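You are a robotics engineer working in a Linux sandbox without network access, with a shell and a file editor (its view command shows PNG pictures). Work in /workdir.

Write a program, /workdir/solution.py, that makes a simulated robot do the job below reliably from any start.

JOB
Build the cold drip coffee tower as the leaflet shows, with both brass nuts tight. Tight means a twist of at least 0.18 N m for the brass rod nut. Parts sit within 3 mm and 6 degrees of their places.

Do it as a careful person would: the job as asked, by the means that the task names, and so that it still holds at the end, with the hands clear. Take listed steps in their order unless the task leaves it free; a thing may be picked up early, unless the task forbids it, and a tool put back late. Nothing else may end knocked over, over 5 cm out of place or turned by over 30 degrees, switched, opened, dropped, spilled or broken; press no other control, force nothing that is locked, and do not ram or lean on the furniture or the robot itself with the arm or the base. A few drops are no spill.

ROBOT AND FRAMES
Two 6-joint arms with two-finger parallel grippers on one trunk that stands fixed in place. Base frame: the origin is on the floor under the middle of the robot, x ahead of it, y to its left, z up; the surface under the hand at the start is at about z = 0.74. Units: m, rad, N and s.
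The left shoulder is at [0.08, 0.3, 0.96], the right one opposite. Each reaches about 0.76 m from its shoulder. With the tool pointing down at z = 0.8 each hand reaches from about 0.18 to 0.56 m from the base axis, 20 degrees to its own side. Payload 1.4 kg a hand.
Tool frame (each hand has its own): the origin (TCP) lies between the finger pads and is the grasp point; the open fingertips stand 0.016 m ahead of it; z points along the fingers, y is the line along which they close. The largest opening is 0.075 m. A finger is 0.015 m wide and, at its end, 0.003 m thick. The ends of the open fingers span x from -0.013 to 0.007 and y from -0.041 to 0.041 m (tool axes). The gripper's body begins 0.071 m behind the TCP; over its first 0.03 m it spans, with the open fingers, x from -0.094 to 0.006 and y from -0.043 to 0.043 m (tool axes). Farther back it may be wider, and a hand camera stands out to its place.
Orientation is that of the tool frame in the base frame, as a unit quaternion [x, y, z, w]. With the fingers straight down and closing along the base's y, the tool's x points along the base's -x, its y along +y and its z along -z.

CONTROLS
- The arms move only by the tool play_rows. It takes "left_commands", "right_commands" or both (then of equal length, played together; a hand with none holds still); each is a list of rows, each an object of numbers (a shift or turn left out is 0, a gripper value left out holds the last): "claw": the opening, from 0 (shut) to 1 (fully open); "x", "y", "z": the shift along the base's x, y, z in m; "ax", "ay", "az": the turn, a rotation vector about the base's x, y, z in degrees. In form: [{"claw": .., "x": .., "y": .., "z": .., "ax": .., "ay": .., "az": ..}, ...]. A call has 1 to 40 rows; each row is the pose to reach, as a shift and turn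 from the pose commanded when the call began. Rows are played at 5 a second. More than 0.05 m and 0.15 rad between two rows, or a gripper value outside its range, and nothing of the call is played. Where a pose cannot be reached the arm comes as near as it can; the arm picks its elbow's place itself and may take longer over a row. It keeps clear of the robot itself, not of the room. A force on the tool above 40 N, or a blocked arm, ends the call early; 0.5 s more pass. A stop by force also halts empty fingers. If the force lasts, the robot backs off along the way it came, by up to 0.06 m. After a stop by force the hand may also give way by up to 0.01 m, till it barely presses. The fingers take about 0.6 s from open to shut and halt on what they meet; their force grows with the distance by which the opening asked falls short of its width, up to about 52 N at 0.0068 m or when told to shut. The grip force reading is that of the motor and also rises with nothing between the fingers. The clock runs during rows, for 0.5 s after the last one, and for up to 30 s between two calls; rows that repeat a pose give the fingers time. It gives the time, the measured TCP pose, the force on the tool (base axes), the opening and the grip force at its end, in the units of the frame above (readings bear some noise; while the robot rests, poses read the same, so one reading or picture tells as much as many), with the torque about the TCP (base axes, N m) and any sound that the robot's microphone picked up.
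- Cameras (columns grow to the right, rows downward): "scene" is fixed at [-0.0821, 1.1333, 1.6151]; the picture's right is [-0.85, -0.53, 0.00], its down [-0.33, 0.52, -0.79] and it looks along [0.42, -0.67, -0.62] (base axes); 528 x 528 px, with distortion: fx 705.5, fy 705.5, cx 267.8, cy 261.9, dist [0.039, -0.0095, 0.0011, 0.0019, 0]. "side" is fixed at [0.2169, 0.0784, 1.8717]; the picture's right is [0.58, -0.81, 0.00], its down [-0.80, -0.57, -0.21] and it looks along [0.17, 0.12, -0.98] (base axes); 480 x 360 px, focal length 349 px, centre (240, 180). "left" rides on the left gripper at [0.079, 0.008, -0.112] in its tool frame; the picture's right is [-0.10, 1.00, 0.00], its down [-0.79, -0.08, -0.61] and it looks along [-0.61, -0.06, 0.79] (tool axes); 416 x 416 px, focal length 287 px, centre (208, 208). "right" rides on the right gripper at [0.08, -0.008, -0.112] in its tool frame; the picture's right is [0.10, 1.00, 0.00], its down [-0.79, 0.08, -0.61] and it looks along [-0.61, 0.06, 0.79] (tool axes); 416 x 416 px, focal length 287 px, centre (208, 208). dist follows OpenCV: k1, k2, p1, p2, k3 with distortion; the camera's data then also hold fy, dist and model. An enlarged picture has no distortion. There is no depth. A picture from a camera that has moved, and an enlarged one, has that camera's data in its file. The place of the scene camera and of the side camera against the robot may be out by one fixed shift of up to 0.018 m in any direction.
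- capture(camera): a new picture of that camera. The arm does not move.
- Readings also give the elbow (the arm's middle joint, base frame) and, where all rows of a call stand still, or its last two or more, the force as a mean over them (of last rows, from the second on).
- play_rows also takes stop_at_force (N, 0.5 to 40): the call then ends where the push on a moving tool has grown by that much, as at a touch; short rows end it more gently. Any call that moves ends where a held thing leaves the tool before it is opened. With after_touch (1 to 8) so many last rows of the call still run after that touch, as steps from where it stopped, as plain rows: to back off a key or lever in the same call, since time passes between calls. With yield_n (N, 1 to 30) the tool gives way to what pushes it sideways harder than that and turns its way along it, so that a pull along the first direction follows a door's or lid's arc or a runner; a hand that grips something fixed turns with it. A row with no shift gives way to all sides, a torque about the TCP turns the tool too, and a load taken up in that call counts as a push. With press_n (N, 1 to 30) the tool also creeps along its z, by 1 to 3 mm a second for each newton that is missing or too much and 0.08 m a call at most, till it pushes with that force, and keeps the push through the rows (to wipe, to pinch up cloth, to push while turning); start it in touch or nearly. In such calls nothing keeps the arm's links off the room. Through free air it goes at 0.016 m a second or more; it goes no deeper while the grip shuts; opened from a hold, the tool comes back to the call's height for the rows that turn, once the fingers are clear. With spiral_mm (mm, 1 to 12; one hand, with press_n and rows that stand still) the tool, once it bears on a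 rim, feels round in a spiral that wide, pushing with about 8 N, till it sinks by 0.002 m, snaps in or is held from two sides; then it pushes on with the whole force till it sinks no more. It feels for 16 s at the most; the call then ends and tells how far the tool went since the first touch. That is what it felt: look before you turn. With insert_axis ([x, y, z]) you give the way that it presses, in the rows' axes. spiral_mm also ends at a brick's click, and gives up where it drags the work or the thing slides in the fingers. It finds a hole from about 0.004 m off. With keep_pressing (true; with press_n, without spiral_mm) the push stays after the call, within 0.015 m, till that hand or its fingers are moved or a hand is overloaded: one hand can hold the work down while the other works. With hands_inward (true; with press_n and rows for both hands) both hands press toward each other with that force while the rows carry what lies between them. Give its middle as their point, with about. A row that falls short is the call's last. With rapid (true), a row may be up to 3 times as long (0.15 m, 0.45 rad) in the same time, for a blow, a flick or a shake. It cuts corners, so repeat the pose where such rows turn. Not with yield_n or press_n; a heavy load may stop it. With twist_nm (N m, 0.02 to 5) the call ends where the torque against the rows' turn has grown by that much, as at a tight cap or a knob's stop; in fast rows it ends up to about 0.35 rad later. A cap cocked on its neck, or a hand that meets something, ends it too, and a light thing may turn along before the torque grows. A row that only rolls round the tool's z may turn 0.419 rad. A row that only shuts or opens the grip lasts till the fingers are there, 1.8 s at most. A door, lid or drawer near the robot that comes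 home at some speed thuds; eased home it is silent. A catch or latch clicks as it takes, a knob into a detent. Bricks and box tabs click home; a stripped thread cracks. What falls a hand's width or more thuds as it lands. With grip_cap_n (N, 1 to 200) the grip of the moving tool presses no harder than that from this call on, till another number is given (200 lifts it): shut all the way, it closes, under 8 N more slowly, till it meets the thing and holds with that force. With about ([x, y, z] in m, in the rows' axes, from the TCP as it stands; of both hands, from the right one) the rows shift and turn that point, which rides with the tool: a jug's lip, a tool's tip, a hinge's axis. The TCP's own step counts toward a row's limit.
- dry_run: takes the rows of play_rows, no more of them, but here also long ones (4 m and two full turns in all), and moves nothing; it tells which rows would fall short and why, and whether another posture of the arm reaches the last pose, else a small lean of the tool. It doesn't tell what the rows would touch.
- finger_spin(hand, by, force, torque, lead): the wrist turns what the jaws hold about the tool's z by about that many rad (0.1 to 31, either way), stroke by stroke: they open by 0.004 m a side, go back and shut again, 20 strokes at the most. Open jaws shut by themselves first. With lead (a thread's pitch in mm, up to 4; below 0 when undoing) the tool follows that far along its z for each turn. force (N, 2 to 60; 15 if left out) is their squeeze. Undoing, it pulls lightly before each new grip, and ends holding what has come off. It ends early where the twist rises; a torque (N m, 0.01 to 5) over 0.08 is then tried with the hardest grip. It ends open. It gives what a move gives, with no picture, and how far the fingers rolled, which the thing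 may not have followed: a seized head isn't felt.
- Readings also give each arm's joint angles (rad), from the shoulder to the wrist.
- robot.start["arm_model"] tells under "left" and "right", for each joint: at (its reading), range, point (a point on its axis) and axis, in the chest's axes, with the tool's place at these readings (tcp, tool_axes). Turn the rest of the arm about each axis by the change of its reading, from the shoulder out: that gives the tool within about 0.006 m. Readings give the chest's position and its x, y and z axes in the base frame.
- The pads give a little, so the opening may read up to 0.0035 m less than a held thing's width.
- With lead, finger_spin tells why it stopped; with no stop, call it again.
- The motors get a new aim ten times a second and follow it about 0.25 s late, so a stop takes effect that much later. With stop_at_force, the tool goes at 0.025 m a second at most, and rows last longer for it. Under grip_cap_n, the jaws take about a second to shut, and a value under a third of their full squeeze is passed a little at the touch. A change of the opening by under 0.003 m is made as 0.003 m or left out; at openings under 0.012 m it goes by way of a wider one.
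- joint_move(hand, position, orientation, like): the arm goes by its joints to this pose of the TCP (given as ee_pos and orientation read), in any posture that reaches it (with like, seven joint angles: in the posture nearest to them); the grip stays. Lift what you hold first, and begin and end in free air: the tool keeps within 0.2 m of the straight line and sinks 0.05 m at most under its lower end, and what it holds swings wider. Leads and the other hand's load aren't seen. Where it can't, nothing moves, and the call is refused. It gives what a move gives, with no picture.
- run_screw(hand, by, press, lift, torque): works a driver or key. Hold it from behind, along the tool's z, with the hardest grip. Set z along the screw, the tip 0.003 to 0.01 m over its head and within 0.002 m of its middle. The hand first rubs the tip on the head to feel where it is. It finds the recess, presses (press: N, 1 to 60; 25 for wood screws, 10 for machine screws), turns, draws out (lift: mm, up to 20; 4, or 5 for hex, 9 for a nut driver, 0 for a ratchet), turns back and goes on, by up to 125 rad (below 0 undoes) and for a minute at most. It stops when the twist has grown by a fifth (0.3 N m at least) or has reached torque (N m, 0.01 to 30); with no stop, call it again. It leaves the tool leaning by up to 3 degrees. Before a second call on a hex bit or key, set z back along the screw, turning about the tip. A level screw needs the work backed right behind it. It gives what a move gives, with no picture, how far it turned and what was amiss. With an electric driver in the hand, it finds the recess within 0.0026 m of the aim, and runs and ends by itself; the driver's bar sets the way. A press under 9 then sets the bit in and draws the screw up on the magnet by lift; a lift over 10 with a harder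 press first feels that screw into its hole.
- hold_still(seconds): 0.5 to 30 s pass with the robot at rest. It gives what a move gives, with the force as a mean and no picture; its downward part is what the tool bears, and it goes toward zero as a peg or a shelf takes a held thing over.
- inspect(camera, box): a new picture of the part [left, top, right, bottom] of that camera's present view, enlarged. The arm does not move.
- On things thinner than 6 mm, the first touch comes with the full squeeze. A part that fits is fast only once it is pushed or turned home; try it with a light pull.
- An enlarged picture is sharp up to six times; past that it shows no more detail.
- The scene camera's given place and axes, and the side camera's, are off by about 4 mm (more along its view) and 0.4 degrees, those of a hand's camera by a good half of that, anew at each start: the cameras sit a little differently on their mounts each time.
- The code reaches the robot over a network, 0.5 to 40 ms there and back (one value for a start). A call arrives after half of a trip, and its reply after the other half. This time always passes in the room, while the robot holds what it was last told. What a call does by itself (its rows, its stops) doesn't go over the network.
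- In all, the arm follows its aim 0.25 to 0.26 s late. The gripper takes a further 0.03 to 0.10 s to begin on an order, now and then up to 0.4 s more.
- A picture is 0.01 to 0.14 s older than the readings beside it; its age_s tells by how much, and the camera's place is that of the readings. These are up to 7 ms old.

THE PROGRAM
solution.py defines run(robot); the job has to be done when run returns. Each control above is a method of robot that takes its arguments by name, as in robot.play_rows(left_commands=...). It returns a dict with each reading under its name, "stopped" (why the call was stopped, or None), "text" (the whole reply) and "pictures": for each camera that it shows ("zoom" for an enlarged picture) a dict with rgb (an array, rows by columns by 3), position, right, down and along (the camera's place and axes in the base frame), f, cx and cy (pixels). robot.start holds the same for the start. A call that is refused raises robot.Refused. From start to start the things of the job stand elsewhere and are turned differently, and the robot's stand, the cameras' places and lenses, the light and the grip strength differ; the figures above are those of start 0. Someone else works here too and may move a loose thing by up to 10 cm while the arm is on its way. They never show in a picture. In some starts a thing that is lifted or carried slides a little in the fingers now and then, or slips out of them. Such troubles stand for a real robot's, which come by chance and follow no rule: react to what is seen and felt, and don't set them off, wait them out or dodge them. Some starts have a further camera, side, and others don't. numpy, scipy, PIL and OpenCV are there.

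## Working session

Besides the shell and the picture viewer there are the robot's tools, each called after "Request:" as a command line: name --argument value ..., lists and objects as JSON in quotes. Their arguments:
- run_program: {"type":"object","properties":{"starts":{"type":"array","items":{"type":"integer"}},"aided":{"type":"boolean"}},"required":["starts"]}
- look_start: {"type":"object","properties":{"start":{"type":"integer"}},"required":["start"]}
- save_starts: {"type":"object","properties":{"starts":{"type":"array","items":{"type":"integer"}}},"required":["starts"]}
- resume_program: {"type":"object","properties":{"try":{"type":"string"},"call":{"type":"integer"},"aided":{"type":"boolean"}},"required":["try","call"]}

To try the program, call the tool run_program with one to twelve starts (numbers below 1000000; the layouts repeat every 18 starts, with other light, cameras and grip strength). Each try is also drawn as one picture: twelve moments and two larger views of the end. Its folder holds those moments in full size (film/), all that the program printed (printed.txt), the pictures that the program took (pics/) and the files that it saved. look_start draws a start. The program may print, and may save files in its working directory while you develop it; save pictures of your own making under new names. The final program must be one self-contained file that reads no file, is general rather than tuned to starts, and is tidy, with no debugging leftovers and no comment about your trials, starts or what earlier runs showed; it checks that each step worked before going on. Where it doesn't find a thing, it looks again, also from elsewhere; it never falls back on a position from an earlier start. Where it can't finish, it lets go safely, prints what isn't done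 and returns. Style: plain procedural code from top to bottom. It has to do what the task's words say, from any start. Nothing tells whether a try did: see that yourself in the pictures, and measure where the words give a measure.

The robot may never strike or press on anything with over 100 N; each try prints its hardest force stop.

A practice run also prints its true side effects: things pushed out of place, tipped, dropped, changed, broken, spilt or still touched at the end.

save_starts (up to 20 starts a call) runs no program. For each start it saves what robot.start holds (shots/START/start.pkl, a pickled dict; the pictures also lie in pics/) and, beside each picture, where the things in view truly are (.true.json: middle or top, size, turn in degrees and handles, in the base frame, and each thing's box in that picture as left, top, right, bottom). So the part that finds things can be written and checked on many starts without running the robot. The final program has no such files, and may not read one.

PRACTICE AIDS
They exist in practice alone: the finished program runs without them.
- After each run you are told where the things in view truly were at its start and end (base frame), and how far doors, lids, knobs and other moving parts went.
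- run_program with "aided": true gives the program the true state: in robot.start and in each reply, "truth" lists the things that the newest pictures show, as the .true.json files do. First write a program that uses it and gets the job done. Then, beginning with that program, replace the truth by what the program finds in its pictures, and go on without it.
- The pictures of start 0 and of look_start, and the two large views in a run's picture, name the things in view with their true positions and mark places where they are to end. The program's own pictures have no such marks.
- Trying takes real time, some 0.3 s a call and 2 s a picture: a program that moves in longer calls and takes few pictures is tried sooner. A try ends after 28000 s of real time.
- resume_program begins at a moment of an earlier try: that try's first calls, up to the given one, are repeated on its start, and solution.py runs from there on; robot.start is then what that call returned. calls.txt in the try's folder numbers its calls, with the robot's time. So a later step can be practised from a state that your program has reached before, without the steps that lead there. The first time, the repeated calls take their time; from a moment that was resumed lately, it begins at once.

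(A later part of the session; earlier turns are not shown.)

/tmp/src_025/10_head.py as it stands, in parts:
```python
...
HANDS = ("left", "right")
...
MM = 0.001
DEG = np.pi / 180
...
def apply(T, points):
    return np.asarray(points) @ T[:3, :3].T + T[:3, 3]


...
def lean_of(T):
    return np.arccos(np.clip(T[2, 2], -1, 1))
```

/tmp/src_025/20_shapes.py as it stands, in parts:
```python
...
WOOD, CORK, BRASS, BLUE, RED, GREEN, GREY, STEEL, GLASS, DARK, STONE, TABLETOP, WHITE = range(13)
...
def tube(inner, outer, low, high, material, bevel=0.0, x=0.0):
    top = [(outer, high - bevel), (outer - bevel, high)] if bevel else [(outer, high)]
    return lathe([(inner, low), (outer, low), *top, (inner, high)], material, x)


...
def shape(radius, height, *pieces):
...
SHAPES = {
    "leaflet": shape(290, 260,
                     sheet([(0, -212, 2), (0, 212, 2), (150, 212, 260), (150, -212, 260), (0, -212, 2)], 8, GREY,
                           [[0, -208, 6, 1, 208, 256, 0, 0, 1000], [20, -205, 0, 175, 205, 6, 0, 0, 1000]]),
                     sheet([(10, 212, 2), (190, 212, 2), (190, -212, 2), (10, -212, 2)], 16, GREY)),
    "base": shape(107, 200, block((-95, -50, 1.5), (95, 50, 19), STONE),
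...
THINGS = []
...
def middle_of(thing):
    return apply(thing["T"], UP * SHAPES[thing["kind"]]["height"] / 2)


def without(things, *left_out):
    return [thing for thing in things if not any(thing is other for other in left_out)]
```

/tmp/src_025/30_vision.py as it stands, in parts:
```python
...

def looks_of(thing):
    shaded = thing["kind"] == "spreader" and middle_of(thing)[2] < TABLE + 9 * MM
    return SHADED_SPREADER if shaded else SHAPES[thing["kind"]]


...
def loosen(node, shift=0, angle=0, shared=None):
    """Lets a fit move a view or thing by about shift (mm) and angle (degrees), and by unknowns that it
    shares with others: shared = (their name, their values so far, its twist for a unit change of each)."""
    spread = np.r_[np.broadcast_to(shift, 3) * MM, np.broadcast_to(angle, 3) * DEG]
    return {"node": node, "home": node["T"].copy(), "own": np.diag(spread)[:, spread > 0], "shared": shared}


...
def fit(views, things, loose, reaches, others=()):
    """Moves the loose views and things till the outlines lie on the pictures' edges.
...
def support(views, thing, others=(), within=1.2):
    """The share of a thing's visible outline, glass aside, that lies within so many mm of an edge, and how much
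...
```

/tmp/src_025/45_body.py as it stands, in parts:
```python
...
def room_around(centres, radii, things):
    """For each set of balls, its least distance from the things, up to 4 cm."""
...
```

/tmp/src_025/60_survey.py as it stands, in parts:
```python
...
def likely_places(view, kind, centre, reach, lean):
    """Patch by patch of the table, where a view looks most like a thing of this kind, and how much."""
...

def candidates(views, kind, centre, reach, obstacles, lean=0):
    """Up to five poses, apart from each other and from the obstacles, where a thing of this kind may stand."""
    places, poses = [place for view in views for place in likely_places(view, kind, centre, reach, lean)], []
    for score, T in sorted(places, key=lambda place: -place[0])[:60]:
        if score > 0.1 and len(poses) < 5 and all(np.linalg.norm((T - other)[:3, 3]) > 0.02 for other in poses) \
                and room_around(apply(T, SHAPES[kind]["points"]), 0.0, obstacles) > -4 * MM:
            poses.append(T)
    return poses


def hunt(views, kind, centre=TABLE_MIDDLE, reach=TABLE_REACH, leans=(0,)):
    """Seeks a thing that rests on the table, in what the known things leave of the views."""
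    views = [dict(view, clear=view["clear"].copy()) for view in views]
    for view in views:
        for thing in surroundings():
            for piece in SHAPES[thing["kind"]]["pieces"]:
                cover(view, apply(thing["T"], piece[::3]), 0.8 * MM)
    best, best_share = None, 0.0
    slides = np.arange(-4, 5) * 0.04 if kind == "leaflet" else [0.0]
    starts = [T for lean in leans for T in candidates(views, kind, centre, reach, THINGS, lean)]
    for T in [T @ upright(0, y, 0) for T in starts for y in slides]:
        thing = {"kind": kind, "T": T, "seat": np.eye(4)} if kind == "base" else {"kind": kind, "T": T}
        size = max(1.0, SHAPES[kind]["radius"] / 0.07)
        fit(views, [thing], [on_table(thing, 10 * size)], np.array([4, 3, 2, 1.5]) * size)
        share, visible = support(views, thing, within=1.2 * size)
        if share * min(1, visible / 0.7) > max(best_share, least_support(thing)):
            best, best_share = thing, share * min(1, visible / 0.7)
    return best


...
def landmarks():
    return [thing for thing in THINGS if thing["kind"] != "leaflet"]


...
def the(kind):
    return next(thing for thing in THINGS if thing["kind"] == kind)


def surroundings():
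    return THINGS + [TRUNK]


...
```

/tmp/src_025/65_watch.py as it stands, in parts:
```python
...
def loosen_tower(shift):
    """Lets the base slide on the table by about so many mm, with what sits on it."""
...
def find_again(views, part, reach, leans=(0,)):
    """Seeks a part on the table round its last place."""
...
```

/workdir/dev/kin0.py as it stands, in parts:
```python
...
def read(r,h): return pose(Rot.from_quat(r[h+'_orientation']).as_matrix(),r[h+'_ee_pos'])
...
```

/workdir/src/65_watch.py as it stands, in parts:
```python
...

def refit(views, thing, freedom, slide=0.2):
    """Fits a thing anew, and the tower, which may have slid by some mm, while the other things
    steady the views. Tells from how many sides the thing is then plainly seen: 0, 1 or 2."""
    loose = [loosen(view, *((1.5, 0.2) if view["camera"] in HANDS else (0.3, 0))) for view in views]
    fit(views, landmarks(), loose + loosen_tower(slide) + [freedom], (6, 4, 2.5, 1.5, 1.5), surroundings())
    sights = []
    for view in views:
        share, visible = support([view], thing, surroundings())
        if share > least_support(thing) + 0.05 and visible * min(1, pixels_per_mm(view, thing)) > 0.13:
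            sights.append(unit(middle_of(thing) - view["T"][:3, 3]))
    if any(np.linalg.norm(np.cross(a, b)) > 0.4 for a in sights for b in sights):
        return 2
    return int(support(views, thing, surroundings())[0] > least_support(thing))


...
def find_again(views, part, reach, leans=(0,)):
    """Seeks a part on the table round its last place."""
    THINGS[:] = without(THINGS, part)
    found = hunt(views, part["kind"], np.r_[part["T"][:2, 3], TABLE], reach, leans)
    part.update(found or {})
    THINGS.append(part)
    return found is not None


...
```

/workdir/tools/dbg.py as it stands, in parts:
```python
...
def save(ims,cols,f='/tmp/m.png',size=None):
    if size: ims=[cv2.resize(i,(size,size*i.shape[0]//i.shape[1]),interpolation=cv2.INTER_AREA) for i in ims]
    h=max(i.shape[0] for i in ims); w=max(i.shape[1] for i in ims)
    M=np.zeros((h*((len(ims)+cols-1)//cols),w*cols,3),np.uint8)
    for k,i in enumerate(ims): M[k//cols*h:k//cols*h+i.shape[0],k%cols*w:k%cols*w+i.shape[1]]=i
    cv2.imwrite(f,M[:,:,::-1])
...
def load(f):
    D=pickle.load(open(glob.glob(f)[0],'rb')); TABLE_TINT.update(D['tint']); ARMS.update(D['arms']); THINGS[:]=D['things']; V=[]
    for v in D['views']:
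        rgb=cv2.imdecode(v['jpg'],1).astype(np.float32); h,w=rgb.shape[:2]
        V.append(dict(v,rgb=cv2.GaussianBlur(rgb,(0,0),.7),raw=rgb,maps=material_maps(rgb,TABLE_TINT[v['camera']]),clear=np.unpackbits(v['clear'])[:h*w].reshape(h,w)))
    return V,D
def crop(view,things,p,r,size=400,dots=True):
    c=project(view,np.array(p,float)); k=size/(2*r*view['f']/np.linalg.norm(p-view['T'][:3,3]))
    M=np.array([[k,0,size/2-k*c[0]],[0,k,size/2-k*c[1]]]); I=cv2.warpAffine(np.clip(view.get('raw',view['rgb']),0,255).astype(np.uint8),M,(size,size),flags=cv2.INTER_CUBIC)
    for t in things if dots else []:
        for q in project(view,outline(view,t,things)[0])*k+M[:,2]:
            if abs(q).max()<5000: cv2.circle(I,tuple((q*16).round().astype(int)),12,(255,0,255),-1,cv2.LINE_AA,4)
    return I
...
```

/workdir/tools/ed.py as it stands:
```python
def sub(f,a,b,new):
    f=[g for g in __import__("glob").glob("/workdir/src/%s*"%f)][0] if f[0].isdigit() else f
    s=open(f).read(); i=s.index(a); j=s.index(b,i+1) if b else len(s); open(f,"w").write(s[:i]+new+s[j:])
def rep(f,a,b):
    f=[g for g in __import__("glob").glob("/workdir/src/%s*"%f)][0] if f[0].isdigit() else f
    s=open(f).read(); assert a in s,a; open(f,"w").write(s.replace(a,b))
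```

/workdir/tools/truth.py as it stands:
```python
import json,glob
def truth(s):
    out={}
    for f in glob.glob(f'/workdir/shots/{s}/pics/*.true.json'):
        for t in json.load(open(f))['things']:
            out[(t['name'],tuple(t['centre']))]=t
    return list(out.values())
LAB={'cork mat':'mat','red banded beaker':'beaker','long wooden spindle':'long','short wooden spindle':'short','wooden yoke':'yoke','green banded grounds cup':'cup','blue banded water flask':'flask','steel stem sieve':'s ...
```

```bash
cd /workdir && sed -n 126,176p src/20_shapes.py | grep -n -A14 'TOPPLED' | head -40; grep -n -A22 '^def contrast' src/30_vision.py; grep -n -A22 '^def support' src/30_vision.py; grep -n -A32 '^def material_maps' src/30_vision.py; cat > /tmp/t.py <<'EOF'
exec(open('tools/dbg.py').read())
ims=[]
for f in ('runs/026_start81/v0426_find.pkl','runs/026_start81/v0458_find.pkl',sorted(glob.glob('runs/022_start4/v*_find.pkl'))[0]):
    V,D=load(f)
    t=[t for t in D['truth'] if 'sieve' in t['name']]
    print(f,len(V),t and {k:t[0][k] for k in ('centre','tilt','yaw')})
    p=np.array(t[0]['centre']) if t else p
    for v in V[:3]: ims.append(crop(v,[],p+[-.008,-.012,0]*np.array('81' in f),.05,300,False))
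save(ims,3)
EOF
python3 /tmp/t.py
```

```text
3:TOPPLED = {"beaker": (90, 180), "cup": (90, 180), "flask": (90, 180), "nut": (90,), "long": (90,), "short": (90,),
4-           "sieve": (105,), "valve": (96,)}
5-TRUNK = {"kind": "trunk", "T": upright(0, 0)}
6-THINGS = []
7-
8-
9-def resting(kind, x, y, yaw, lean):
10-    """The pose of a thing that rests on the table, with its middle over x, y."""
11-    R = turn(UP * yaw) @ turn([0, lean, 0])
12-    foot = [x, y] - R[:2, 2] * SHAPES[kind]["height"] / 2
13-    return pose(R, [*foot, TABLE - (SHAPES[kind]["points"] @ R[2]).min(initial=0)])
14-
15-
16-def among_solids(thing, points):
17-    """Points in the axes of a thing's solids; the leaflet's slant with its board."""
167:def contrast(view, edge, shifts, depth):
168-    """For each shift of an outline, the share of its points that have their material
169-    just inside and something else just outside."""
170-    points, normals, material = thinned([part[edge[2] != STEEL] for part in edge], 60)
171-    if len(points) == 0:
172-        return np.zeros(len(shifts))
173-    R, eye = view["T"][:3, :3], view["T"][:3, 3]
174-    lens = R @ np.array([[view["f"], 0, 0], [0, view["f"], 0], [*view["centre"], 1]])
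175-    inward = np.where(np.isin(material, (RED, GREEN, BLUE, BRASS)), 1.5 * MM, depth)[:, None]
176-    sides = []
177-    for offset in (-inward, depth):
178-        u, v, w = (np.add.outer(a, b, dtype=np.float32)
179-                   for a, b in zip(((points + offset * normals - eye) @ lens).T, (shifts @ lens).T))
180-        sides.append(cv2.merge([u / w.clip(0.01), v / w.clip(0.01)]))
181-    clear = sample(view["clear"], sides[0])
182-    change = np.maximum(by_material(view, material, sides[0]) - by_material(view, material, sides[1]), 0)
183-    return (change * clear).sum(0) / np.maximum(clear.sum(0), 0.8 * len(points))
184-
185-
186-def find_edges(view, edge, reach):
187-    """Seeks each outline point's edge along its normal, up to reach pixels away."""
188-    points, normals, material = edge
189-    places = project(view, points)
298:def support(views, thing, others=(), within=1.2):
299-    """The share of a thing's visible outline, glass aside, that lies within so many mm of an edge, and how much
300-    of it is visible, in whole outlines. Sharper views count for more, and what is missed behind glass for less."""
301-    good, asked, visible = 0.0, 1e-9, 0.0
302-    for view in [view for view in views if in_sight(view, thing)]:
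303-        eye, scale, edge = view["T"][:3, 3], pixels_per_mm(view, thing), outline(view, thing, others)
304-        tolerance = max(1.5, within * scale)
305-        # A vessel's band vanishes when seen end-on.
306-        breadth = np.linalg.norm(np.cross(unit(middle_of(thing) - eye), thing["T"][:3, 2])) if is_vessel(thing) else 1
307-        weight = min(scale * breadth, 1.5) ** 2
308-        veiled = np.zeros(len(edge[0]), bool)
309-        for vessel in filter(is_vessel, [thing, *others]):
310-            veiled |= crossed(vessel, eye, edge[0] + edge[1] * 0.7 * MM, edge[2], None)
311-        for chosen, blame in ((~veiled, 1.0), (veiled, 0.25)):
312-            match = find_edges(view, [part[chosen & (edge[2] != GLASS)] for part in edge], int(2 * tolerance))
313-            if match:
314-                hits = (np.abs(match["offset"]) < tolerance).sum()
315-                good += weight * hits
316-                asked += weight * (hits + blame * (match["asked"] - hits))
317-                visible += match["asked"] / (outline(view, thing)[2] != GLASS).sum()
318-    return good / asked, visible
319-
320-
65:def material_maps(rgb, tint):
66-    a, b = (part - np.float32(table) for part, table in zip(tint_of(rgb), tint))
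67-    light = rgb.max(2)
68-    table_light = float(np.median(np.r_[light[np.hypot(a, b) < 0.065], np.full(500, 190)]))
69-    strips = [material_shares(*strip, table_light) for strip in zip(*(np.array_split(x, 8) for x in (a, b, light)))]
70-    return {material: np.vstack([strip[material] for strip in strips]) for material in strips[0]}
71-
72-
73-def lens_of(picture):
74-    axes = Rotation.from_matrix(np.c_[picture["right"], picture["down"], picture["along"]]).as_matrix()
75-    return {"T": pose(axes, picture["position"]), "f": picture["f"], "size": np.array(picture["rgb"].shape[1::-1]),
76-            "centre": np.array([picture["cx"], picture["cy"]]) - 0.5}
77-
78-
79-def make_view(picture, camera):
80-    """A picture made ready for fitting; "clear" marks the pixels that may be used."""
81-    rgb = picture["rgb"].astype(np.float32)
82-    clear = np.zeros(rgb.shape[:2], np.uint8)
83-    clear[3:-3, 3:-3] = 1
84-    return dict(lens_of(picture), camera=camera, clear=clear, rgb=cv2.GaussianBlur(rgb, (0, 0), 0.7),
85-                maps=material_maps(rgb, TABLE_TINT[camera]))
86-
87-
88-def cover(view, centres, radii):
89-    """Takes the convex hull of some balls out of a view's clear part."""
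90-    R, eye = view["T"][:3, :3], view["T"][:3, 3]
91-    around = np.array([(np.cos(a), np.sin(a), 0) for a in np.arange(8) * np.pi / 4]) @ R.T
92-    points = (centres[:, None] + np.reshape(radii, (-1, 1, 1)) * around)[(centres - eye) @ R[:, 2] > 0.03]
93-    if len(points):
94-        cv2.fillConvexPoly(view["clear"], cv2.convexHull(project(view, points.reshape(-1, 3)).astype(np.int32)), 0)
95-
96-
97-def join_tiles(tiles, whole, times):
runs/026_start81/v0426_find.pkl 3 {'centre': [0.584, -0.478, 0.751], 'tilt': 105, 'yaw': 130.0}
runs/026_start81/v0458_find.pkl 8 {'centre': [0.584, -0.478, 0.751], 'tilt': 105, 'yaw': 130.0}
runs/022_start4/v0079_find.pkl 2 {'centre': [0.356, 0.162, 0.761], 'tilt': 0, 'yaw': -134.0}
```

View /tmp/m.png

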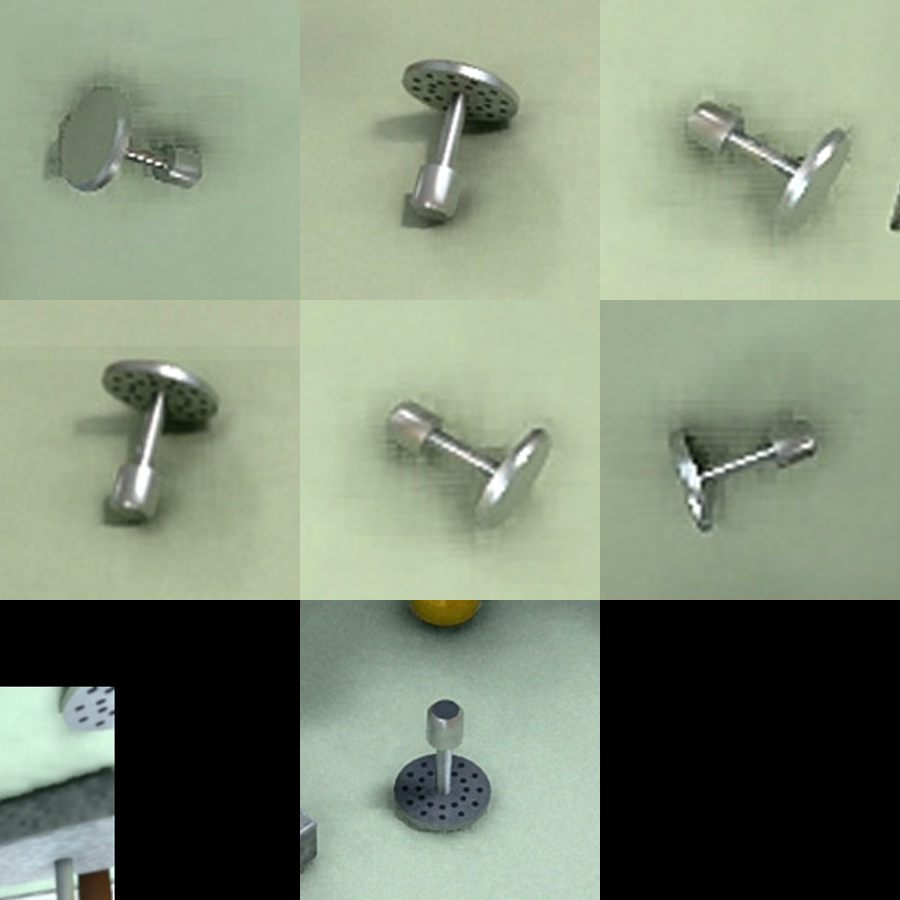

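```bash
cd /workdir && sed -n 125,128p src/20_shapes.py; sed -n 40,64p src/30_vision.py; sed -n 128,166p src/30_vision.py; sed -n 186,232p src/30_vision.py; ls runs/022_start4/v*_find.pkl; grep -n "SHADED" src/*; python3 tools/track.py 022_4 sieve
```

```text
# On the table, the spreader's wall mirrors its green, and what lies under the rim is lost in the shade.
SHADED_SPREADER = shape(28, 14, tube(0, 28, 5, 14, WHITE), tube(0, 23, 0, 5, GREY))
# How far a part may lean after a fall, in degrees.
TOPPLED = {"beaker": (90, 180), "cup": (90, 180), "flask": (90, 180), "nut": (90,), "long": (90,), "short": (90,),
    return tint


def material_shares(a, b, light, table_light):
    """How much each pixel looks like each material, from 0 to 255. a, b: its red and blue against the table's."""
    warm = ramp(b - a, -0.1, -0.2)
    grey = ramp(a + b, 0.07, 0.15) * ramp(a, 0.3, 0.2) * ramp(a, -0.02, 0.03) * ramp(light, 30, 50)
    tan = ramp(light / table_light, 0.72, 0.88) * ramp(b, -0.14, -0.21)
    maps = {WOOD: ramp(a, 0.15, 0.27) * ramp(b - a, -0.01, -0.07) * ramp(b + 1.6 * a, -0.4, -0.2) * (1 - tan),
            CORK: ramp(a, 0.12, 0.24) * warm * ramp(b, -0.08, -0.18) * ramp(light, 40, 65)
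            * np.maximum(ramp(b + 1.3 * a, -0.4, -0.22), ramp(light, 110, 85) * ramp(a, 0.25, 0.35)),
            BRASS: ramp(a, 0.03, 0.12) * ramp(b + 1.3 * a * ramp(light, 240, 210), -0.05, -0.25),
            BLUE: ramp(b - a, 0.2, 0.42) * ramp(b, 0.12, 0.25) * ramp(light, 45, 75),
            RED: ramp(a, 0.1, 0.3) * ramp(b + 0.6 * a, -0.05, 0.08),
            GREEN: ramp(a, -0.05, -0.16) * ramp(b + 0.3 * a, 0.07, 0.0) * ramp(light, 40, 60),
            GREY: grey,
            WHITE: ramp(a + b, 0.03, 0.1) * ramp(a, 0.3, 0.2) * ramp(a, -0.03, 0.01) * ramp(light / table_light, 0.25, 0.4),
            STEEL: ramp(a, 0.35, 0.2) * ramp(np.abs(b - a), 0.4, 0.25) * ramp(light, 30, 50),
            GLASS: ramp(b - a, 0.03, 0.07) * ramp(a, 0.05, 0.02) * ramp(light, 70, 100),
            DARK: ramp(light, 220, 70),
            STONE: np.maximum(grey, ramp(light / table_light, 0.62, 0.45) * ramp(np.hypot(a, b), 0.25, 0.15)),
            TABLETOP: ramp(np.hypot(a, b), 0.08, 0.05)}
    return {material: cv2.convertScaleAbs(share, alpha=255) for material, share in maps.items()}


    middle = UP * form["height"] / 2 - origin
    miss = middle @ middle - (rays @ middle) ** 2 / (rays ** 2).sum(1)
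    near = np.flatnonzero(miss < form["radius"] ** 2 + form["height"] ** 2 / 4)
    result = np.zeros(len(points), bool)
    if len(near) and len(form["solids"]):
        solids, ray = form["solids"], rays[near, None, :]
        one, two = (solids[:, :3] - origin) / ray, (solids[:, 3:6] - origin) / ray
        enter, leave = np.minimum(one, two).max(2).clip(0), np.maximum(one, two).min(2)
        leave = np.where(form["solid_material"] == material[near, None], leave,
                         np.minimum(leave, form["solid_material"] != see_through))
        x, y, dx, dy = origin[0] - solids[:, 6], origin[1], ray[..., 0], ray[..., 1]
        closest = np.clip(-(x * dx + y * dy) / (dx ** 2 + dy ** 2), enter, leave)
        least, first, last = (np.hypot(x + t * dx, y + t * dy) for t in (closest, enter, leave))
        result[near] = ((enter < leave) & (least < solids[:, 8]) & (np.maximum(first, last) > solids[:, 7])).any(1)
    return result


def outline(view, thing, others=()):
    """The points of the thing's outline that the view can see, their outward normals and materials."""
    form, eye = looks_of(thing), view["T"][:3, 3]
    sight = apply(inverse(thing["T"]), eye) - form["points"]
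    a, b = (sight * form["face_a"]).sum(1), (sight * form["face_b"]).sum(1)
    rim = a * b < 0
    normals = unit(np.abs(b[rim, None]) * form["face_a"][rim] + np.abs(a[rim, None]) * form["face_b"][rim])
    points, normals, material = apply(thing["T"], form["points"][rim]), normals @ thing["T"][:3, :3].T, form["material"][rim]
    seen = (points[:, 2] > TABLE + 4.5 * MM) | (material != GREY) | (form is not SHADED_SPREADER)
    for other in [thing] + without(others, thing):
        seen &= ~crossed(other, eye, points + normals * 0.7 * MM, material)
    return points[seen], normals[seen], material[seen]


def by_material(view, material, pixels):
    """Each row of pixel places looked up in the map of its own material."""
    values = np.zeros(pixels.shape[:2], np.float32)
    for m in np.unique(material):
        values[material == m] = sample(view["maps"][m], pixels[material == m]) * np.float32(1 / 255)
    return values


def find_edges(view, edge, reach):
    """Seeks each outline point's edge along its normal, up to reach pixels away."""
    points, normals, material = edge
    places = project(view, points)
    clear = sample(view["clear"], places[None])[0] > 0 if len(points) else np.zeros(0, bool)
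    if not clear.any():
        return None
    points, normals, material, places = points[clear], normals[clear], material[clear], places[clear]
    outward = unit(project(view, points + normals * 1e-4) - places)
    steps = np.arange(-reach - 4, reach + 5)
    line = places[:, None] + steps[:, None] * outward[:, None]
    beside = 1.5 * outward[:, None, ::-1] * [1, -1]
    colour = sum(sample(view["rgb"], line + k * beside) for k in (-1, 0, 1)) / 3
    slope = np.linalg.norm(colour[:, 4:-2] - colour[:, 2:-4], axis=2) / 2
    member = by_material(view, material, line)
    inside = np.maximum(member[:, 1:-7], (member[:, 2:-6] + member[:, 3:-5]) / 2)
    outside = np.minimum(member[:, 7:-1], member[:, 8:])
    change = np.maximum(inside - outside * np.where(np.isin(material, (GREY, WHITE, STONE)), 0.7, 1)[:, None],
                        0.35 * inside * ramp(slope[:, 1:-1], 6, 12) * (material[:, None] != GLASS))
    # Steel mirrors its surroundings: any edge will do, but not so far off as a rod's other side.
    close = np.abs(steps[4:-4]) < 1 + 2.2 * MM * view["f"] / np.linalg.norm(points - view["T"][:3, 3], axis=1)[:, None]
    change = np.where(material[:, None] == STEEL, 0.6 * inside * close, change)
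    peak = (slope[:, 1:-1] >= slope[:, :-2]) & (slope[:, 1:-1] > slope[:, 2:]) & (slope[:, 1:-1] > 3) & (change > 0.25)
    score = peak * sample(view["clear"], line[:, 4:-4]) * change * np.sqrt(slope[:, 1:-1])
    best = (score / (1 + (steps[4:-4] / reach) ** 2)).argmax(1)
    rows = np.arange(len(best))
    before, top, after = (slope[rows, best + k] for k in range(3))
    offset = best - reach + 0.5 * (after - before) / np.maximum(2 * top - before - after, 1e-3)
    found = score[rows, best] > 0
    return {"points": points[found], "outward": outward[found], "material": material[found], "asked": len(points),
            "offset": offset[found], "pixels": (places + offset[:, None] * outward)[found]}


def edge_equations(view, thing, match, scale):
    """Robust normal equations for the twists of the thing and of the camera."""
    points = apply(thing["T"], match["local"])
    R, eye = view["T"][:3, :3], view["T"][:3, 3]
    local = (points - eye) @ R
    outward = match["outward"]
    error = ((match["pixels"] - project(view, points)) * outward).sum(1)
    pull = np.c_[outward, -(outward * local[:, :2]).sum(1) / local[:, 2]] @ R.T * view["f"] / local[:, 2:]
    J = np.c_[pull, np.cross(points - thing["T"][:3, 3], pull), -pull, -np.cross(points - eye, pull)]
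    noise = 1.5 ** 2 + (0.6 * MM * view["f"] / local[:, 2]) ** 2
    weight = 1 / (1 + (error / scale) ** 2) ** 2 / noise
    return (J.T * weight) @ J, (J.T * weight) @ error


runs/022_start4/v0079_find.pkl
runs/022_start4/v0110_find.pkl
runs/022_start4/v0161_find.pkl
runs/022_start4/v0181_find.pkl
runs/022_start4/v0196_find.pkl
runs/022_start4/v0209_find.pkl
src/20_shapes.py:126:SHADED_SPREADER = shape(28, 14, tube(0, 28, 5, 14, WHITE), tube(0, 23, 0, 5, GREY))
src/30_vision.py:119:    return SHADED_SPREADER if shaded else SHAPES[thing["kind"]]
src/30_vision.py:153:    seen = (points[:, 2] > TABLE + 4.5 * MM) | (material != GREY) | (form is not SHADED_SPREADER)
0075_survey 0.356 0.162 0.761 0; 0161_find 0.321 0.076 0.751 105; 
```

```bash
cd /workdir && sed -n 115,121p src/30_vision.py; cat > /tmp/e.py <<'EOF'
exec(open('tools/ed.py').read())
rep('20','''# How far a part may lean after a fall''','''# When the sieve lies on its side, its disc mirrors the table.
TOPPLED_SIEVE = shape(16, 43, tube(0, 16, 0, 3, STEEL), tube(0, 2, 3, 29, WHITE), tube(0, 6, 29, 43, WHITE, 2.5))
# How far a part may lean after a fall''')
rep('30','''def looks_of(thing):
''','''def looks_of(thing):
    if thing["kind"] == "sieve" and lean_of(thing["T"]) > 1:
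        return TOPPLED_SIEVE
''')
EOF
python3 /tmp/e.py; cat > /tmp/t.py <<'EOF'
exec(open('tools/dbg.py').read())
ims=[]
for f in ['runs/026_start81/v%04d_find.pkl'%n for n in (426,445,458)]+['runs/022_start4/v%04d_find.pkl'%n for n in (161,181,196)]:
    V,D=load(f); s=the('sieve'); t0=time.time()
    r=find_again(V,s,.15 if f[-12:-9] in('426','161') else 1.7,(0,105))
    print(f,len(V),r,middle_of(s),s['T'][:3,2],support(V,s,surroundings()),[round(support([v],s,surroundings())[0],2) for v in V],round(time.time()-t0))
    if f[-12:-9] in('426','161'):
        for v in V[:3]: ims.append(crop(v,[s],middle_of(s),.04,280))
save(ims,3)
EOF
python3 /tmp/t.py
```

```text
# ---------------------------------------------------------------- outlines and their fit

def looks_of(thing):
    shaded = thing["kind"] == "spreader" and middle_of(thing)[2] < TABLE + 9 * MM
    return SHADED_SPREADER if shaded else SHAPES[thing["kind"]]


runs/026_start81/v0426_find.pkl 3 True [ 0.58 -0.49  0.75] [ 0.79  0.56 -0.26] (np.float64(0.7046287873172), np.float64(3.0)) [np.float64(0.64), np.float64(0.79), np.float64(0.59)] 2
runs/026_start81/v0445_find.pkl 2 True [ 0.58 -0.49  0.75] [ 0.79  0.56 -0.26] (np.float64(0.7808765573746457), np.float64(2.0)) [np.float64(0.74), np.float64(0.86)] 8
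runs/026_start81/v0458_find.pkl 8 False [ 0.54 -0.51  0.95] [-0.21  0.09  0.97] (np.float64(0.033443708182584374), np.float64(3.6973684210526314)) [np.float64(0.0), np.float64(0.03), np.float64(0.0), np.float64(0.11), 0.0, 0.0, 0.0, np.float64(0.0)] 13
runs/022_start4/v0161_find.pkl 3 True [0.32 0.07 0.75] [-0.29 -0.92 -0.26] (np.float64(0.6898808926327561), np.float64(3.0)) [np.float64(0.54), np.float64(0.75), np.float64(0.78)] 1
runs/022_start4/v0181_find.pkl 2 True [0.32 0.07 0.75] [-0.31 -0.91 -0.26] (np.float64(0.8058118289340536), np.float64(2.0)) [np.float64(0.69), np.float64(0.92)] 8
runs/022_start4/v0196_find.pkl 8 False [0.35 0.15 0.83] [0.4  0.63 0.67] (np.float64(0.041950464906424366), np.float64(5.0)) [np.float64(0.02), np.float64(0.0), np.float64(0.04), np.float64(0.05), np.float64(0.14), 0.0, 0.0, 0.0] 14
```

View /tmp/m.png

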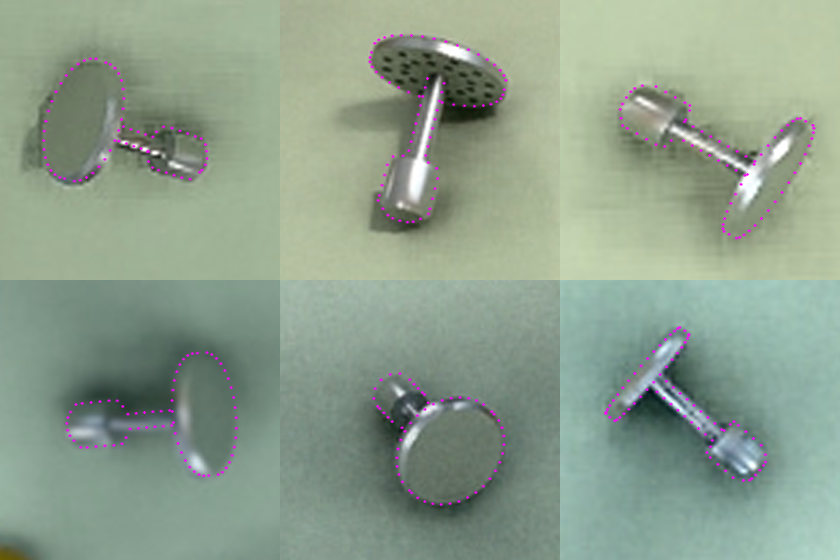

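```bash
cd /workdir && sed -n '/^def loosen/,/^def support/p' src/30_vision.py | head -70; cat > /tmp/t.py <<'EOF'
exec(open('tools/dbg.py').read())
for f in ['runs/026_start81/v0458_find.pkl','runs/022_start4/v0196_find.pkl']:
    V,D=load(f); s=the('sieve')
    sup=support
    def support(views,t,*a,**k):
        r=sup(views,t,*a,**k); print(middle_of(t),round(lean_of(t['T'])/DEG),np.array(r),[ '%.2f'%sup([v],t)[0] for v in views]); return r
    r=find_again(V,s,1.7,(0,105)); support=sup
EOF
python3 /tmp/t.py
```

```text
def loosen(node, shift=0, angle=0, shared=None):
    """Lets a fit move a view or thing by about shift (mm) and angle (degrees), and by unknowns that it
    shares with others: shared = (their name, their values so far, its twist for a unit change of each)."""
    spread = np.r_[np.broadcast_to(shift, 3) * MM, np.broadcast_to(angle, 3) * DEG]
    return {"node": node, "home": node["T"].copy(), "own": np.diag(spread)[:, spread > 0], "shared": shared}


def match_edges(views, things, reach, others):
    matches = []
    for view in views:
        hiding = [thing for thing in without(others, *things) + things if thing is TRUNK or in_sight(view, thing)]
        for thing in things:
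            if in_sight(view, thing):
                pixels = max(2, int(round(reach * pixels_per_mm(view, thing))))
                match = find_edges(view, outline(view, thing, hiding), pixels)
                if match and len(match["points"]) > 3:
                    match["local"] = apply(inverse(thing["T"]), match["points"])
                    matches.append((view, thing, match, pixels))
    return matches


def fit(views, things, loose, reaches, others=()):
    """Moves the loose views and things till the outlines lie on the pictures' edges.
    reaches: how far (mm) each round seeks the edges. Returns the changes of the shared unknowns."""
    prior, shared, links = np.zeros(0), {}, {}
    for item in loose:
        index, basis = len(prior) + np.arange(item["own"].shape[1]), item["own"]
        prior = np.r_[prior, np.zeros(len(index))]
        if item["shared"]:
            name, values, common = item["shared"]
            if name not in shared:
                shared[name] = len(prior) + np.arange(len(values))
                prior = np.r_[prior, -values]
            index, basis = np.r_[index, shared[name]], np.c_[basis, common]
        links[id(item["node"])] = index, basis
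    fixed = np.zeros(0, int), np.zeros((6, 0))
    x = np.zeros(len(prior))
    for reach in reaches:
        matches = match_edges(views, things, reach, others)
        for share in (1.0, 0.6, 0.45):
            H, g = np.eye(len(prior)), prior.copy()
            moved = {id(item["node"]): twist_between(item["home"], item["node"]["T"]) for item in loose}
            for view, thing, match, pixels in matches:
                (i, A), (j, B) = links.get(id(thing), fixed), links.get(id(view), fixed)
                basis, index = np.block([[A, np.zeros_like(B)], [np.zeros_like(A), B]]), np.r_[i, j]
                normal, gradient = edge_equations(view, thing, match, share * pixels)
                so_far = np.r_[moved.get(id(thing), np.zeros(6)), moved.get(id(view), np.zeros(6))]
                H[np.ix_(index, index)] += basis.T @ normal @ basis
                g[index] += basis.T @ (gradient + normal @ so_far)
            x = np.linalg.solve(H, g)
            for item in loose:
                index, basis = links[id(item["node"])]
                item["node"]["T"] = twisted(item["home"], basis @ x[index])
    return {name: x[index] for name, index in shared.items()}


def pixels_per_mm(view, thing):
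    return view["f"] * MM / np.linalg.norm(middle_of(thing) - view["T"][:3, 3])


def in_sight(view, thing):
    corners = apply(thing["T"], SHAPES[thing["kind"]]["points"][::11])
    return sample(view["clear"], project(view, corners)[None]).any()


def support(views, thing, others=(), within=1.2):
[0.67 0.06 0.76] 0 [0.38 2.59] ['0.37', '0.49', '0.00', '0.26', '0.00', '0.00', '0.26', '0.00']
[0.83 0.06 0.76] 0 [0.31 1.56] ['0.23', '0.56', '0.00', '0.00', '0.00', '0.00', '0.00', '0.00']
[0.93 0.34 0.76] 0 [0.07 1.7 ] ['0.00', '0.00', '0.00', '0.00', '0.00', '0.00', '0.46', '0.00']
[0.69 0.08 0.76] 0 [0.33 3.17] ['0.30', '0.33', '0.00', '0.30', '0.00', '0.00', '0.53', '0.00']
[ 0.91 -0.39  0.76] 0 [0.44 1.01] ['0.00', '0.00', '0.00', '0.55', '0.00', '0.00', '0.00', '0.30']
[0.81 0.21 0.75] 105 [0.03 0.73] ['0.00', '0.00', '0.00', '0.00', '0.00', '0.00', '0.58', '0.00']
[0.9  0.3  0.75] 105 [0.04 2.59] ['0.00', '0.10', '0.00', '0.00', '0.00', '0.00', '0.29', '0.00']
[ 0.87 -0.64  0.75] 105 [0.1  3.35] ['0.00', '0.04', '0.04', '0.18', '0.00', '0.00', '0.00', '0.22']
[0.78 0.22 0.75] 105 [0.22 1.38] ['0.25', '0.00', '0.00', '0.60', '0.00', '0.00', '0.35', '0.00']
[ 0.6  -0.47  0.75] 105 [0.19 5.12] ['0.23', '0.19', '0.18', '0.20', '0.00', '0.67', '0.00', '0.11']
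[0.86 0.22 0.76] 0 [0.58 0.46] ['0.65', '0.00', '0.00', '0.00', '0.00', '0.00', '0.00', '0.00']
[0.6  0.68 0.76] 0 [0.08 4.68] ['0.17', '0.00', '0.00', '0.00', '0.00', '0.00', '0.00', '0.00']
[ 0.86 -0.17  0.76] 0 [0.27 0.59] ['0.27', '0.00', '0.00', '0.00', '0.00', '0.00', '0.00', '0.00']
[-0.36 -1.1   0.76] 0 [0.49 0.76] ['0.49', '0.00', '0.00', '0.00', '0.00', '0.00', '0.00', '0.00']
[-0.34 -1.1   0.76] 0 [0.48 0.89] ['0.48', '0.00', '0.00', '0.00', '0.00', '0.00', '0.00', '0.00']
[0.69 0.35 0.75] 105 [0.01 5.5 ] ['0.00', '0.03', '0.00', '0.00', '0.00', '0.05', '0.00', '0.00']
[ 0.87 -0.15  0.75] 105 [0.57 0.4 ] ['0.57', '0.00', '0.00', '0.00', '0.00', '0.00', '0.00', '0.00']
[0.32 0.07 0.75] 105 [0.48 5.  ] ['0.38', '0.53', '0.53', '0.45', '0.60', '0.00', '0.00', '0.00']
[0.2  0.23 0.75] 105 [0.05 2.44] ['0.00', '0.03', '0.26', '0.00', '0.00', '0.00', '0.00', '0.00']
[ 0.19 -0.01  0.75] 105 [0.07 3.41] ['0.00', '0.04', '0.00', '0.00', '0.40', '0.00', '0.00', '0.00']
```

```bash
cd /workdir && cat > /tmp/e.py <<'EOF'
exec(open('tools/ed.py').read())
sub('60','def candidates','def hunt','''def candidates(views, kind, centre, reach, obstacles, lean=0):
    """The likeliest poses, apart from each other and from the obstacles, where a thing of this kind may stand."""
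    places, poses = [place for view in views for place in likely_places(view, kind, centre, reach, lean)], []
    most = max(5, 2 * len(views))
    for score, T in sorted(places, key=lambda place: -place[0])[:12 * most]:
        if score > 0.1 and len(poses) < most and all(np.linalg.norm((T - other)[:3, 3]) > 0.02 for other in poses) \\
                and room_around(apply(T, SHAPES[kind]["points"]), 0.0, obstacles) > -4 * MM:
            poses.append(T)
    return poses


''')
rep('65','''def refit(views, thing, freedom, slide=0.2):''','''def loosen_views(views):
    return [loosen(view, *((1.5, 0.2) if view["camera"] in HANDS else (0.3, 0))) for view in views]


def refit(views, thing, freedom, slide=0.2):''')
rep('65','''    loose = [loosen(view, *((1.5, 0.2) if view["camera"] in HANDS else (0.3, 0))) for view in views]
    fit(views, landmarks(), loose + loosen_tower(slide)''','''    fit(views, landmarks(), loosen_views(views) + loosen_tower(slide)''')
rep('65','''    THINGS[:] = without(THINGS, part)
    found = hunt(''','''    THINGS[:] = without(THINGS, part)
    views = [dict(view) for view in views]
    fit(views, landmarks(), loosen_views(views), (6, 4, 2), surroundings())
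    found = hunt(''')
EOF
python3 /tmp/e.py; cat > /tmp/t.py <<'EOF'
exec(open('tools/dbg.py').read())
for f in ['runs/026_start81/v%04d_find.pkl'%n for n in (426,445,458,468)]+['runs/022_start4/v%04d_find.pkl'%n for n in (161,181,196,209)]:
    V,D=load(f); s=the('sieve'); t0=time.time()
    r=find_again(V,s,.15 if f[-12:-9] in('426','161') else 1.7,(0,105))
    print(f,len(V),r,middle_of(s),s['T'][:3,2],np.array(support(V,s,surroundings())),np.array([support([v],s,surroundings())[0] for v in V]),round(time.time()-t0))
EOF
python3 /tmp/t.py; sed -n 150,305p src/60_survey.py
```

```text
runs/026_start81/v0426_find.pkl 3 True [ 0.58 -0.49  0.75] [ 0.79  0.56 -0.26] [0.72 3.  ] [0.64 0.8  0.62] 1
runs/026_start81/v0445_find.pkl 2 True [ 0.58 -0.49  0.75] [ 0.79  0.56 -0.26] [0.77 2.  ] [0.72 0.86] 6
runs/026_start81/v0458_find.pkl 8 False [ 0.54 -0.51  0.95] [-0.21  0.09  0.97] [0.03 3.7 ] [0.   0.03 0.   0.11 0.   0.   0.   0.  ] 14
runs/026_start81/v0468_find.pkl 12 False [ 0.54 -0.51  0.95] [-0.21  0.09  0.97] [0.03 4.14] [0.   0.03 0.   0.11 0.   0.   0.   0.   0.   0.   0.   0.  ] 19
runs/022_start4/v0161_find.pkl 3 True [0.32 0.07 0.75] [-0.29 -0.92 -0.26] [0.72 3.  ] [0.61 0.75 0.79] 2
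runs/022_start4/v0181_find.pkl 2 True [0.32 0.07 0.75] [-0.31 -0.91 -0.26] [0.82 2.  ] [0.71 0.94] 7
runs/022_start4/v0196_find.pkl 8 True [0.32 0.07 0.75] [-0.3  -0.92 -0.26] [0.76 5.  ] [0.75 0.92 0.65 0.7  0.66 0.   0.   0.  ] 13
runs/022_start4/v0209_find.pkl 14 True [0.32 0.07 0.75] [-0.3  -0.92 -0.26] [0.75 8.  ] [0.73 0.91 0.67 0.73 0.63 0.   0.   0.   0.74 0.69 0.83 0.   0.   0.  ] 22
def loose_parts():
    return [thing for thing in landmarks() if "seat" not in thing]


def the(kind):
    return next(thing for thing in THINGS if thing["kind"] == kind)


def surroundings():
    return THINGS + [TRUNK]


def register(view):
    """Turns and shifts one view onto the known things. Tells whether it then suits them."""
    before = view["T"]
    aim_view(view, landmarks(), *((10, (-6, -3, 0, 3, 6)) if view["camera"] in HANDS else (4, (0,))))
    fit([view], landmarks(), [loosen(view, 15, 2)], (10, 8, 6, 4, 3), surroundings())
    supports = [(thing, *support([view], thing, surroundings(), 2.5)) for thing in landmarks()]
    suits = [share > least_support(thing) + 0.1 for thing, share, visible in supports if visible > 0.5]
    if sum(suits) < max(3, 0.7 * len(suits)):
        view["T"] = before
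        return False
    return True


def adjust_all(views, reaches):
    """Fits the things' places, the fixed cameras and both arms' calibrations to all views at once."""
    loose = [on_table(thing, 40) for thing in landmarks()]
    for view in views:
        if view["camera"] in HANDS:
            hand = view["camera"]
            camera, basis = camera_basis(hand, view["gears"])
            loose.append(dict(loosen(view, 0.6, 0.12, (hand, ARMS[hand]["calibration"], basis)), home=camera))
        else:
            loose.append(loosen(view, 20, 1))
    changes = fit(views, landmarks(), loose, reaches, surroundings())
    for hand, change in changes.items():
        calibrate(hand, ARMS[hand]["calibration"] + change)


def vantage(hand, target, azimuth, elevation):
    """A free posture in which the hand's camera looks at the target, as nearly as may be from these angles."""
    angles = RANDOM.uniform([-2.4, 0.25], [2.4, 1.3], (1200, 2))
    sight = np.array([-np.sin(20 * DEG), 0, np.cos(20 * DEG)])
    tools = np.array([tool_pose(target, a, 70 * DEG - e)
                      @ pose(np.eye(3), -ARMS[hand]["camera"][:3, 3] - sight * RANDOM.uniform(0.24, 0.42))
                      for a, e in angles])
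    links, eyes = solve_joints(hand, tools), (tools @ ARMS[hand]["camera"])[:, :3, 3]
    good = (joint_room(hand, links) > 0.1) & (links[:, 2] > STEADY_ELBOW)
    good &= ~in_the_way(OTHER[hand], links_now(OTHER[hand]), eyes, target)
    for thing in without(surroundings(), *landmarks()):
        good &= ~crossed(thing, target, eyes, np.full(len(tools), -1))
    good[good] = (travel_clearance(hand, links[good]) > 0.035) & (arms_apart(hand, links[good], links_now(OTHER[hand])) > 0.1)
    if not good.any():
        return None
    hiding = sum(in_the_way(hand, links[good], lens["T"][:3, 3], target) for lens in FIXED_CAMERAS.values())
    return links[good][(np.linalg.norm(wrap(angles[good] - [azimuth, elevation]), axis=1) + 0.4 * hiding).argmin()]


def look_at(robot, hand, target, azimuth, elevation):
    goal = vantage(hand, target, azimuth, elevation)
    return goal is not None and travel(robot, hand, goal, None if ARMS[hand]["held"] else FULL_OPENING)


def bearing(hand, point):
    return np.arctan2(*(point - ARMS[hand]["mount"][:3, 3])[1::-1])


def sweep(robot, hand):
    """Views of the hand's half of the table; they also show where its fingertips are."""
    shots = []
    for posture in OVERLOOKS * [SIDE[hand], 1, 1, 1, SIDE[hand], SIDE[hand]]:
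        if travel(robot, hand, posture, FULL_OPENING):
            shots.append((robot.capture(camera=hand)["pictures"][hand], ARMS[hand]["gears"]))
    park(robot, hand)
    TABLE_TINT[hand] = table_tint(np.hstack([picture["rgb"] for picture, _ in shots]))
    arm, tips = ARMS[hand], {"kind": "fingertips", "T": np.eye(4)}
    views = [dict(make_view(picture, hand), gears=gears, T=arm["given_camera"]) for picture, gears in shots]
    fit(views, [tips], [loosen(tips, 3)], (6, 6, 4, 3, 2, 1.5))
    arm["given_camera"] = inverse(tips["T"]) @ arm["given_camera"]
    calibrate(hand, arm["calibration"])
    return [dict(hide_arms(dict(view, T=lens_now(hand)["T"])), T=camera_basis(hand, view["gears"])[0]) for view in views]


def take_stock(views):
    """Seeks the missing things, and anew those that the views don't bear out well."""
    for thing in landmarks():
        share, visible = support(views, thing, surroundings())
        if share < least_support(thing) + 0.12 or visible < 0.5:
            THINGS[:] = without(THINGS, thing)
    for leaflet in without(THINGS, *landmarks()):
        fit(views, [leaflet], [on_table(leaflet, 40)], (25, 12, 6), surroundings())
        if support(views, leaflet, surroundings(), 5)[0] < least_support(leaflet):
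            THINGS[:] = landmarks()
    hunt_missing(views)


def piece_together(views):
    """Starts from the first view that shows enough things, and adds the views that suit what is known.
    Returns those views."""
    for first in views:
        THINGS.clear()
        hunt_missing([first])
        if len(landmarks()) > 5:
            break
    placed = [first]
    for _ in range(3):
        placed += [view for view in without(views, *placed) if register(view)]
        adjust_all(placed, (4, 3, 2))
        for view in without(views, *placed):
            if view["camera"] in HANDS:
                view["T"] = camera_basis(view["camera"], view["gears"])[0]
                if sum(other["camera"] == view["camera"] for other in placed) > 2:
                    placed.append(view)
        adjust_all(placed, (4, 2))
        take_stock(placed)
        if len(placed) == len(views):
            break
    return placed


def survey(robot):
    """Finds all things and calibrates the arms and cameras on them. Tells whether no part is missing."""
    for camera, picture in robot.start["pictures"].items():
        if camera in HANDS:
            HAND_LENSES[camera] = lens_of(picture)
            set_up_arm(robot.start, camera)
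        else:
            FIXED_CAMERAS[camera], TABLE_TINT[camera] = lens_of(picture), table_tint(picture["rgb"])
    for hand in HANDS:
        park(robot, hand)
    views = [take_mosaic(robot, camera) for camera in sorted(FIXED_CAMERAS)] + sweep(robot, "left") + sweep(robot, "right")
    views = piece_together(views)
    for attempt in range(3):
        for hand in HANDS:
            outermost = max(landmarks(), key=lambda thing: thing["T"][:2, 3] @ [1, SIDE[hand]])
            targets = [middle_of(thing) for thing in [outermost] + [t for t in THINGS if t["kind"] == "base"] * 2]
            if attempt:
                targets = [np.array([x, y * SIDE[hand], TABLE]) for x in (0.35, 0.65) for y in (0.1, 0.35, 0.6)]
            for target, aside in zip(targets, (0.0, -0.8, 0.8) * 2):
                if look_at(robot, hand, target, bearing(hand, target) + aside * (-1) ** attempt, 0.4 + 0.3 * attempt):
                    views.append(take_view(robot, hand))
                    fit(views[-1:], landmarks(), [loosen(views[-1], 3, 0.5)], (8, 5, 3), surroundings())
            park(robot, hand)
        adjust_all(views, (2, 1.5, 1.5))
        take_stock(views)
        if not missing_kinds():
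            break
    known = {view["camera"]: dict(FIXED_CAMERAS[view["camera"]], T=view["T"]) for view in views if "gears" not in view}
    FIXED_CAMERAS.clear()
    FIXED_CAMERAS.update(known)
    return missing_kinds() in ([], ["leaflet"])
```

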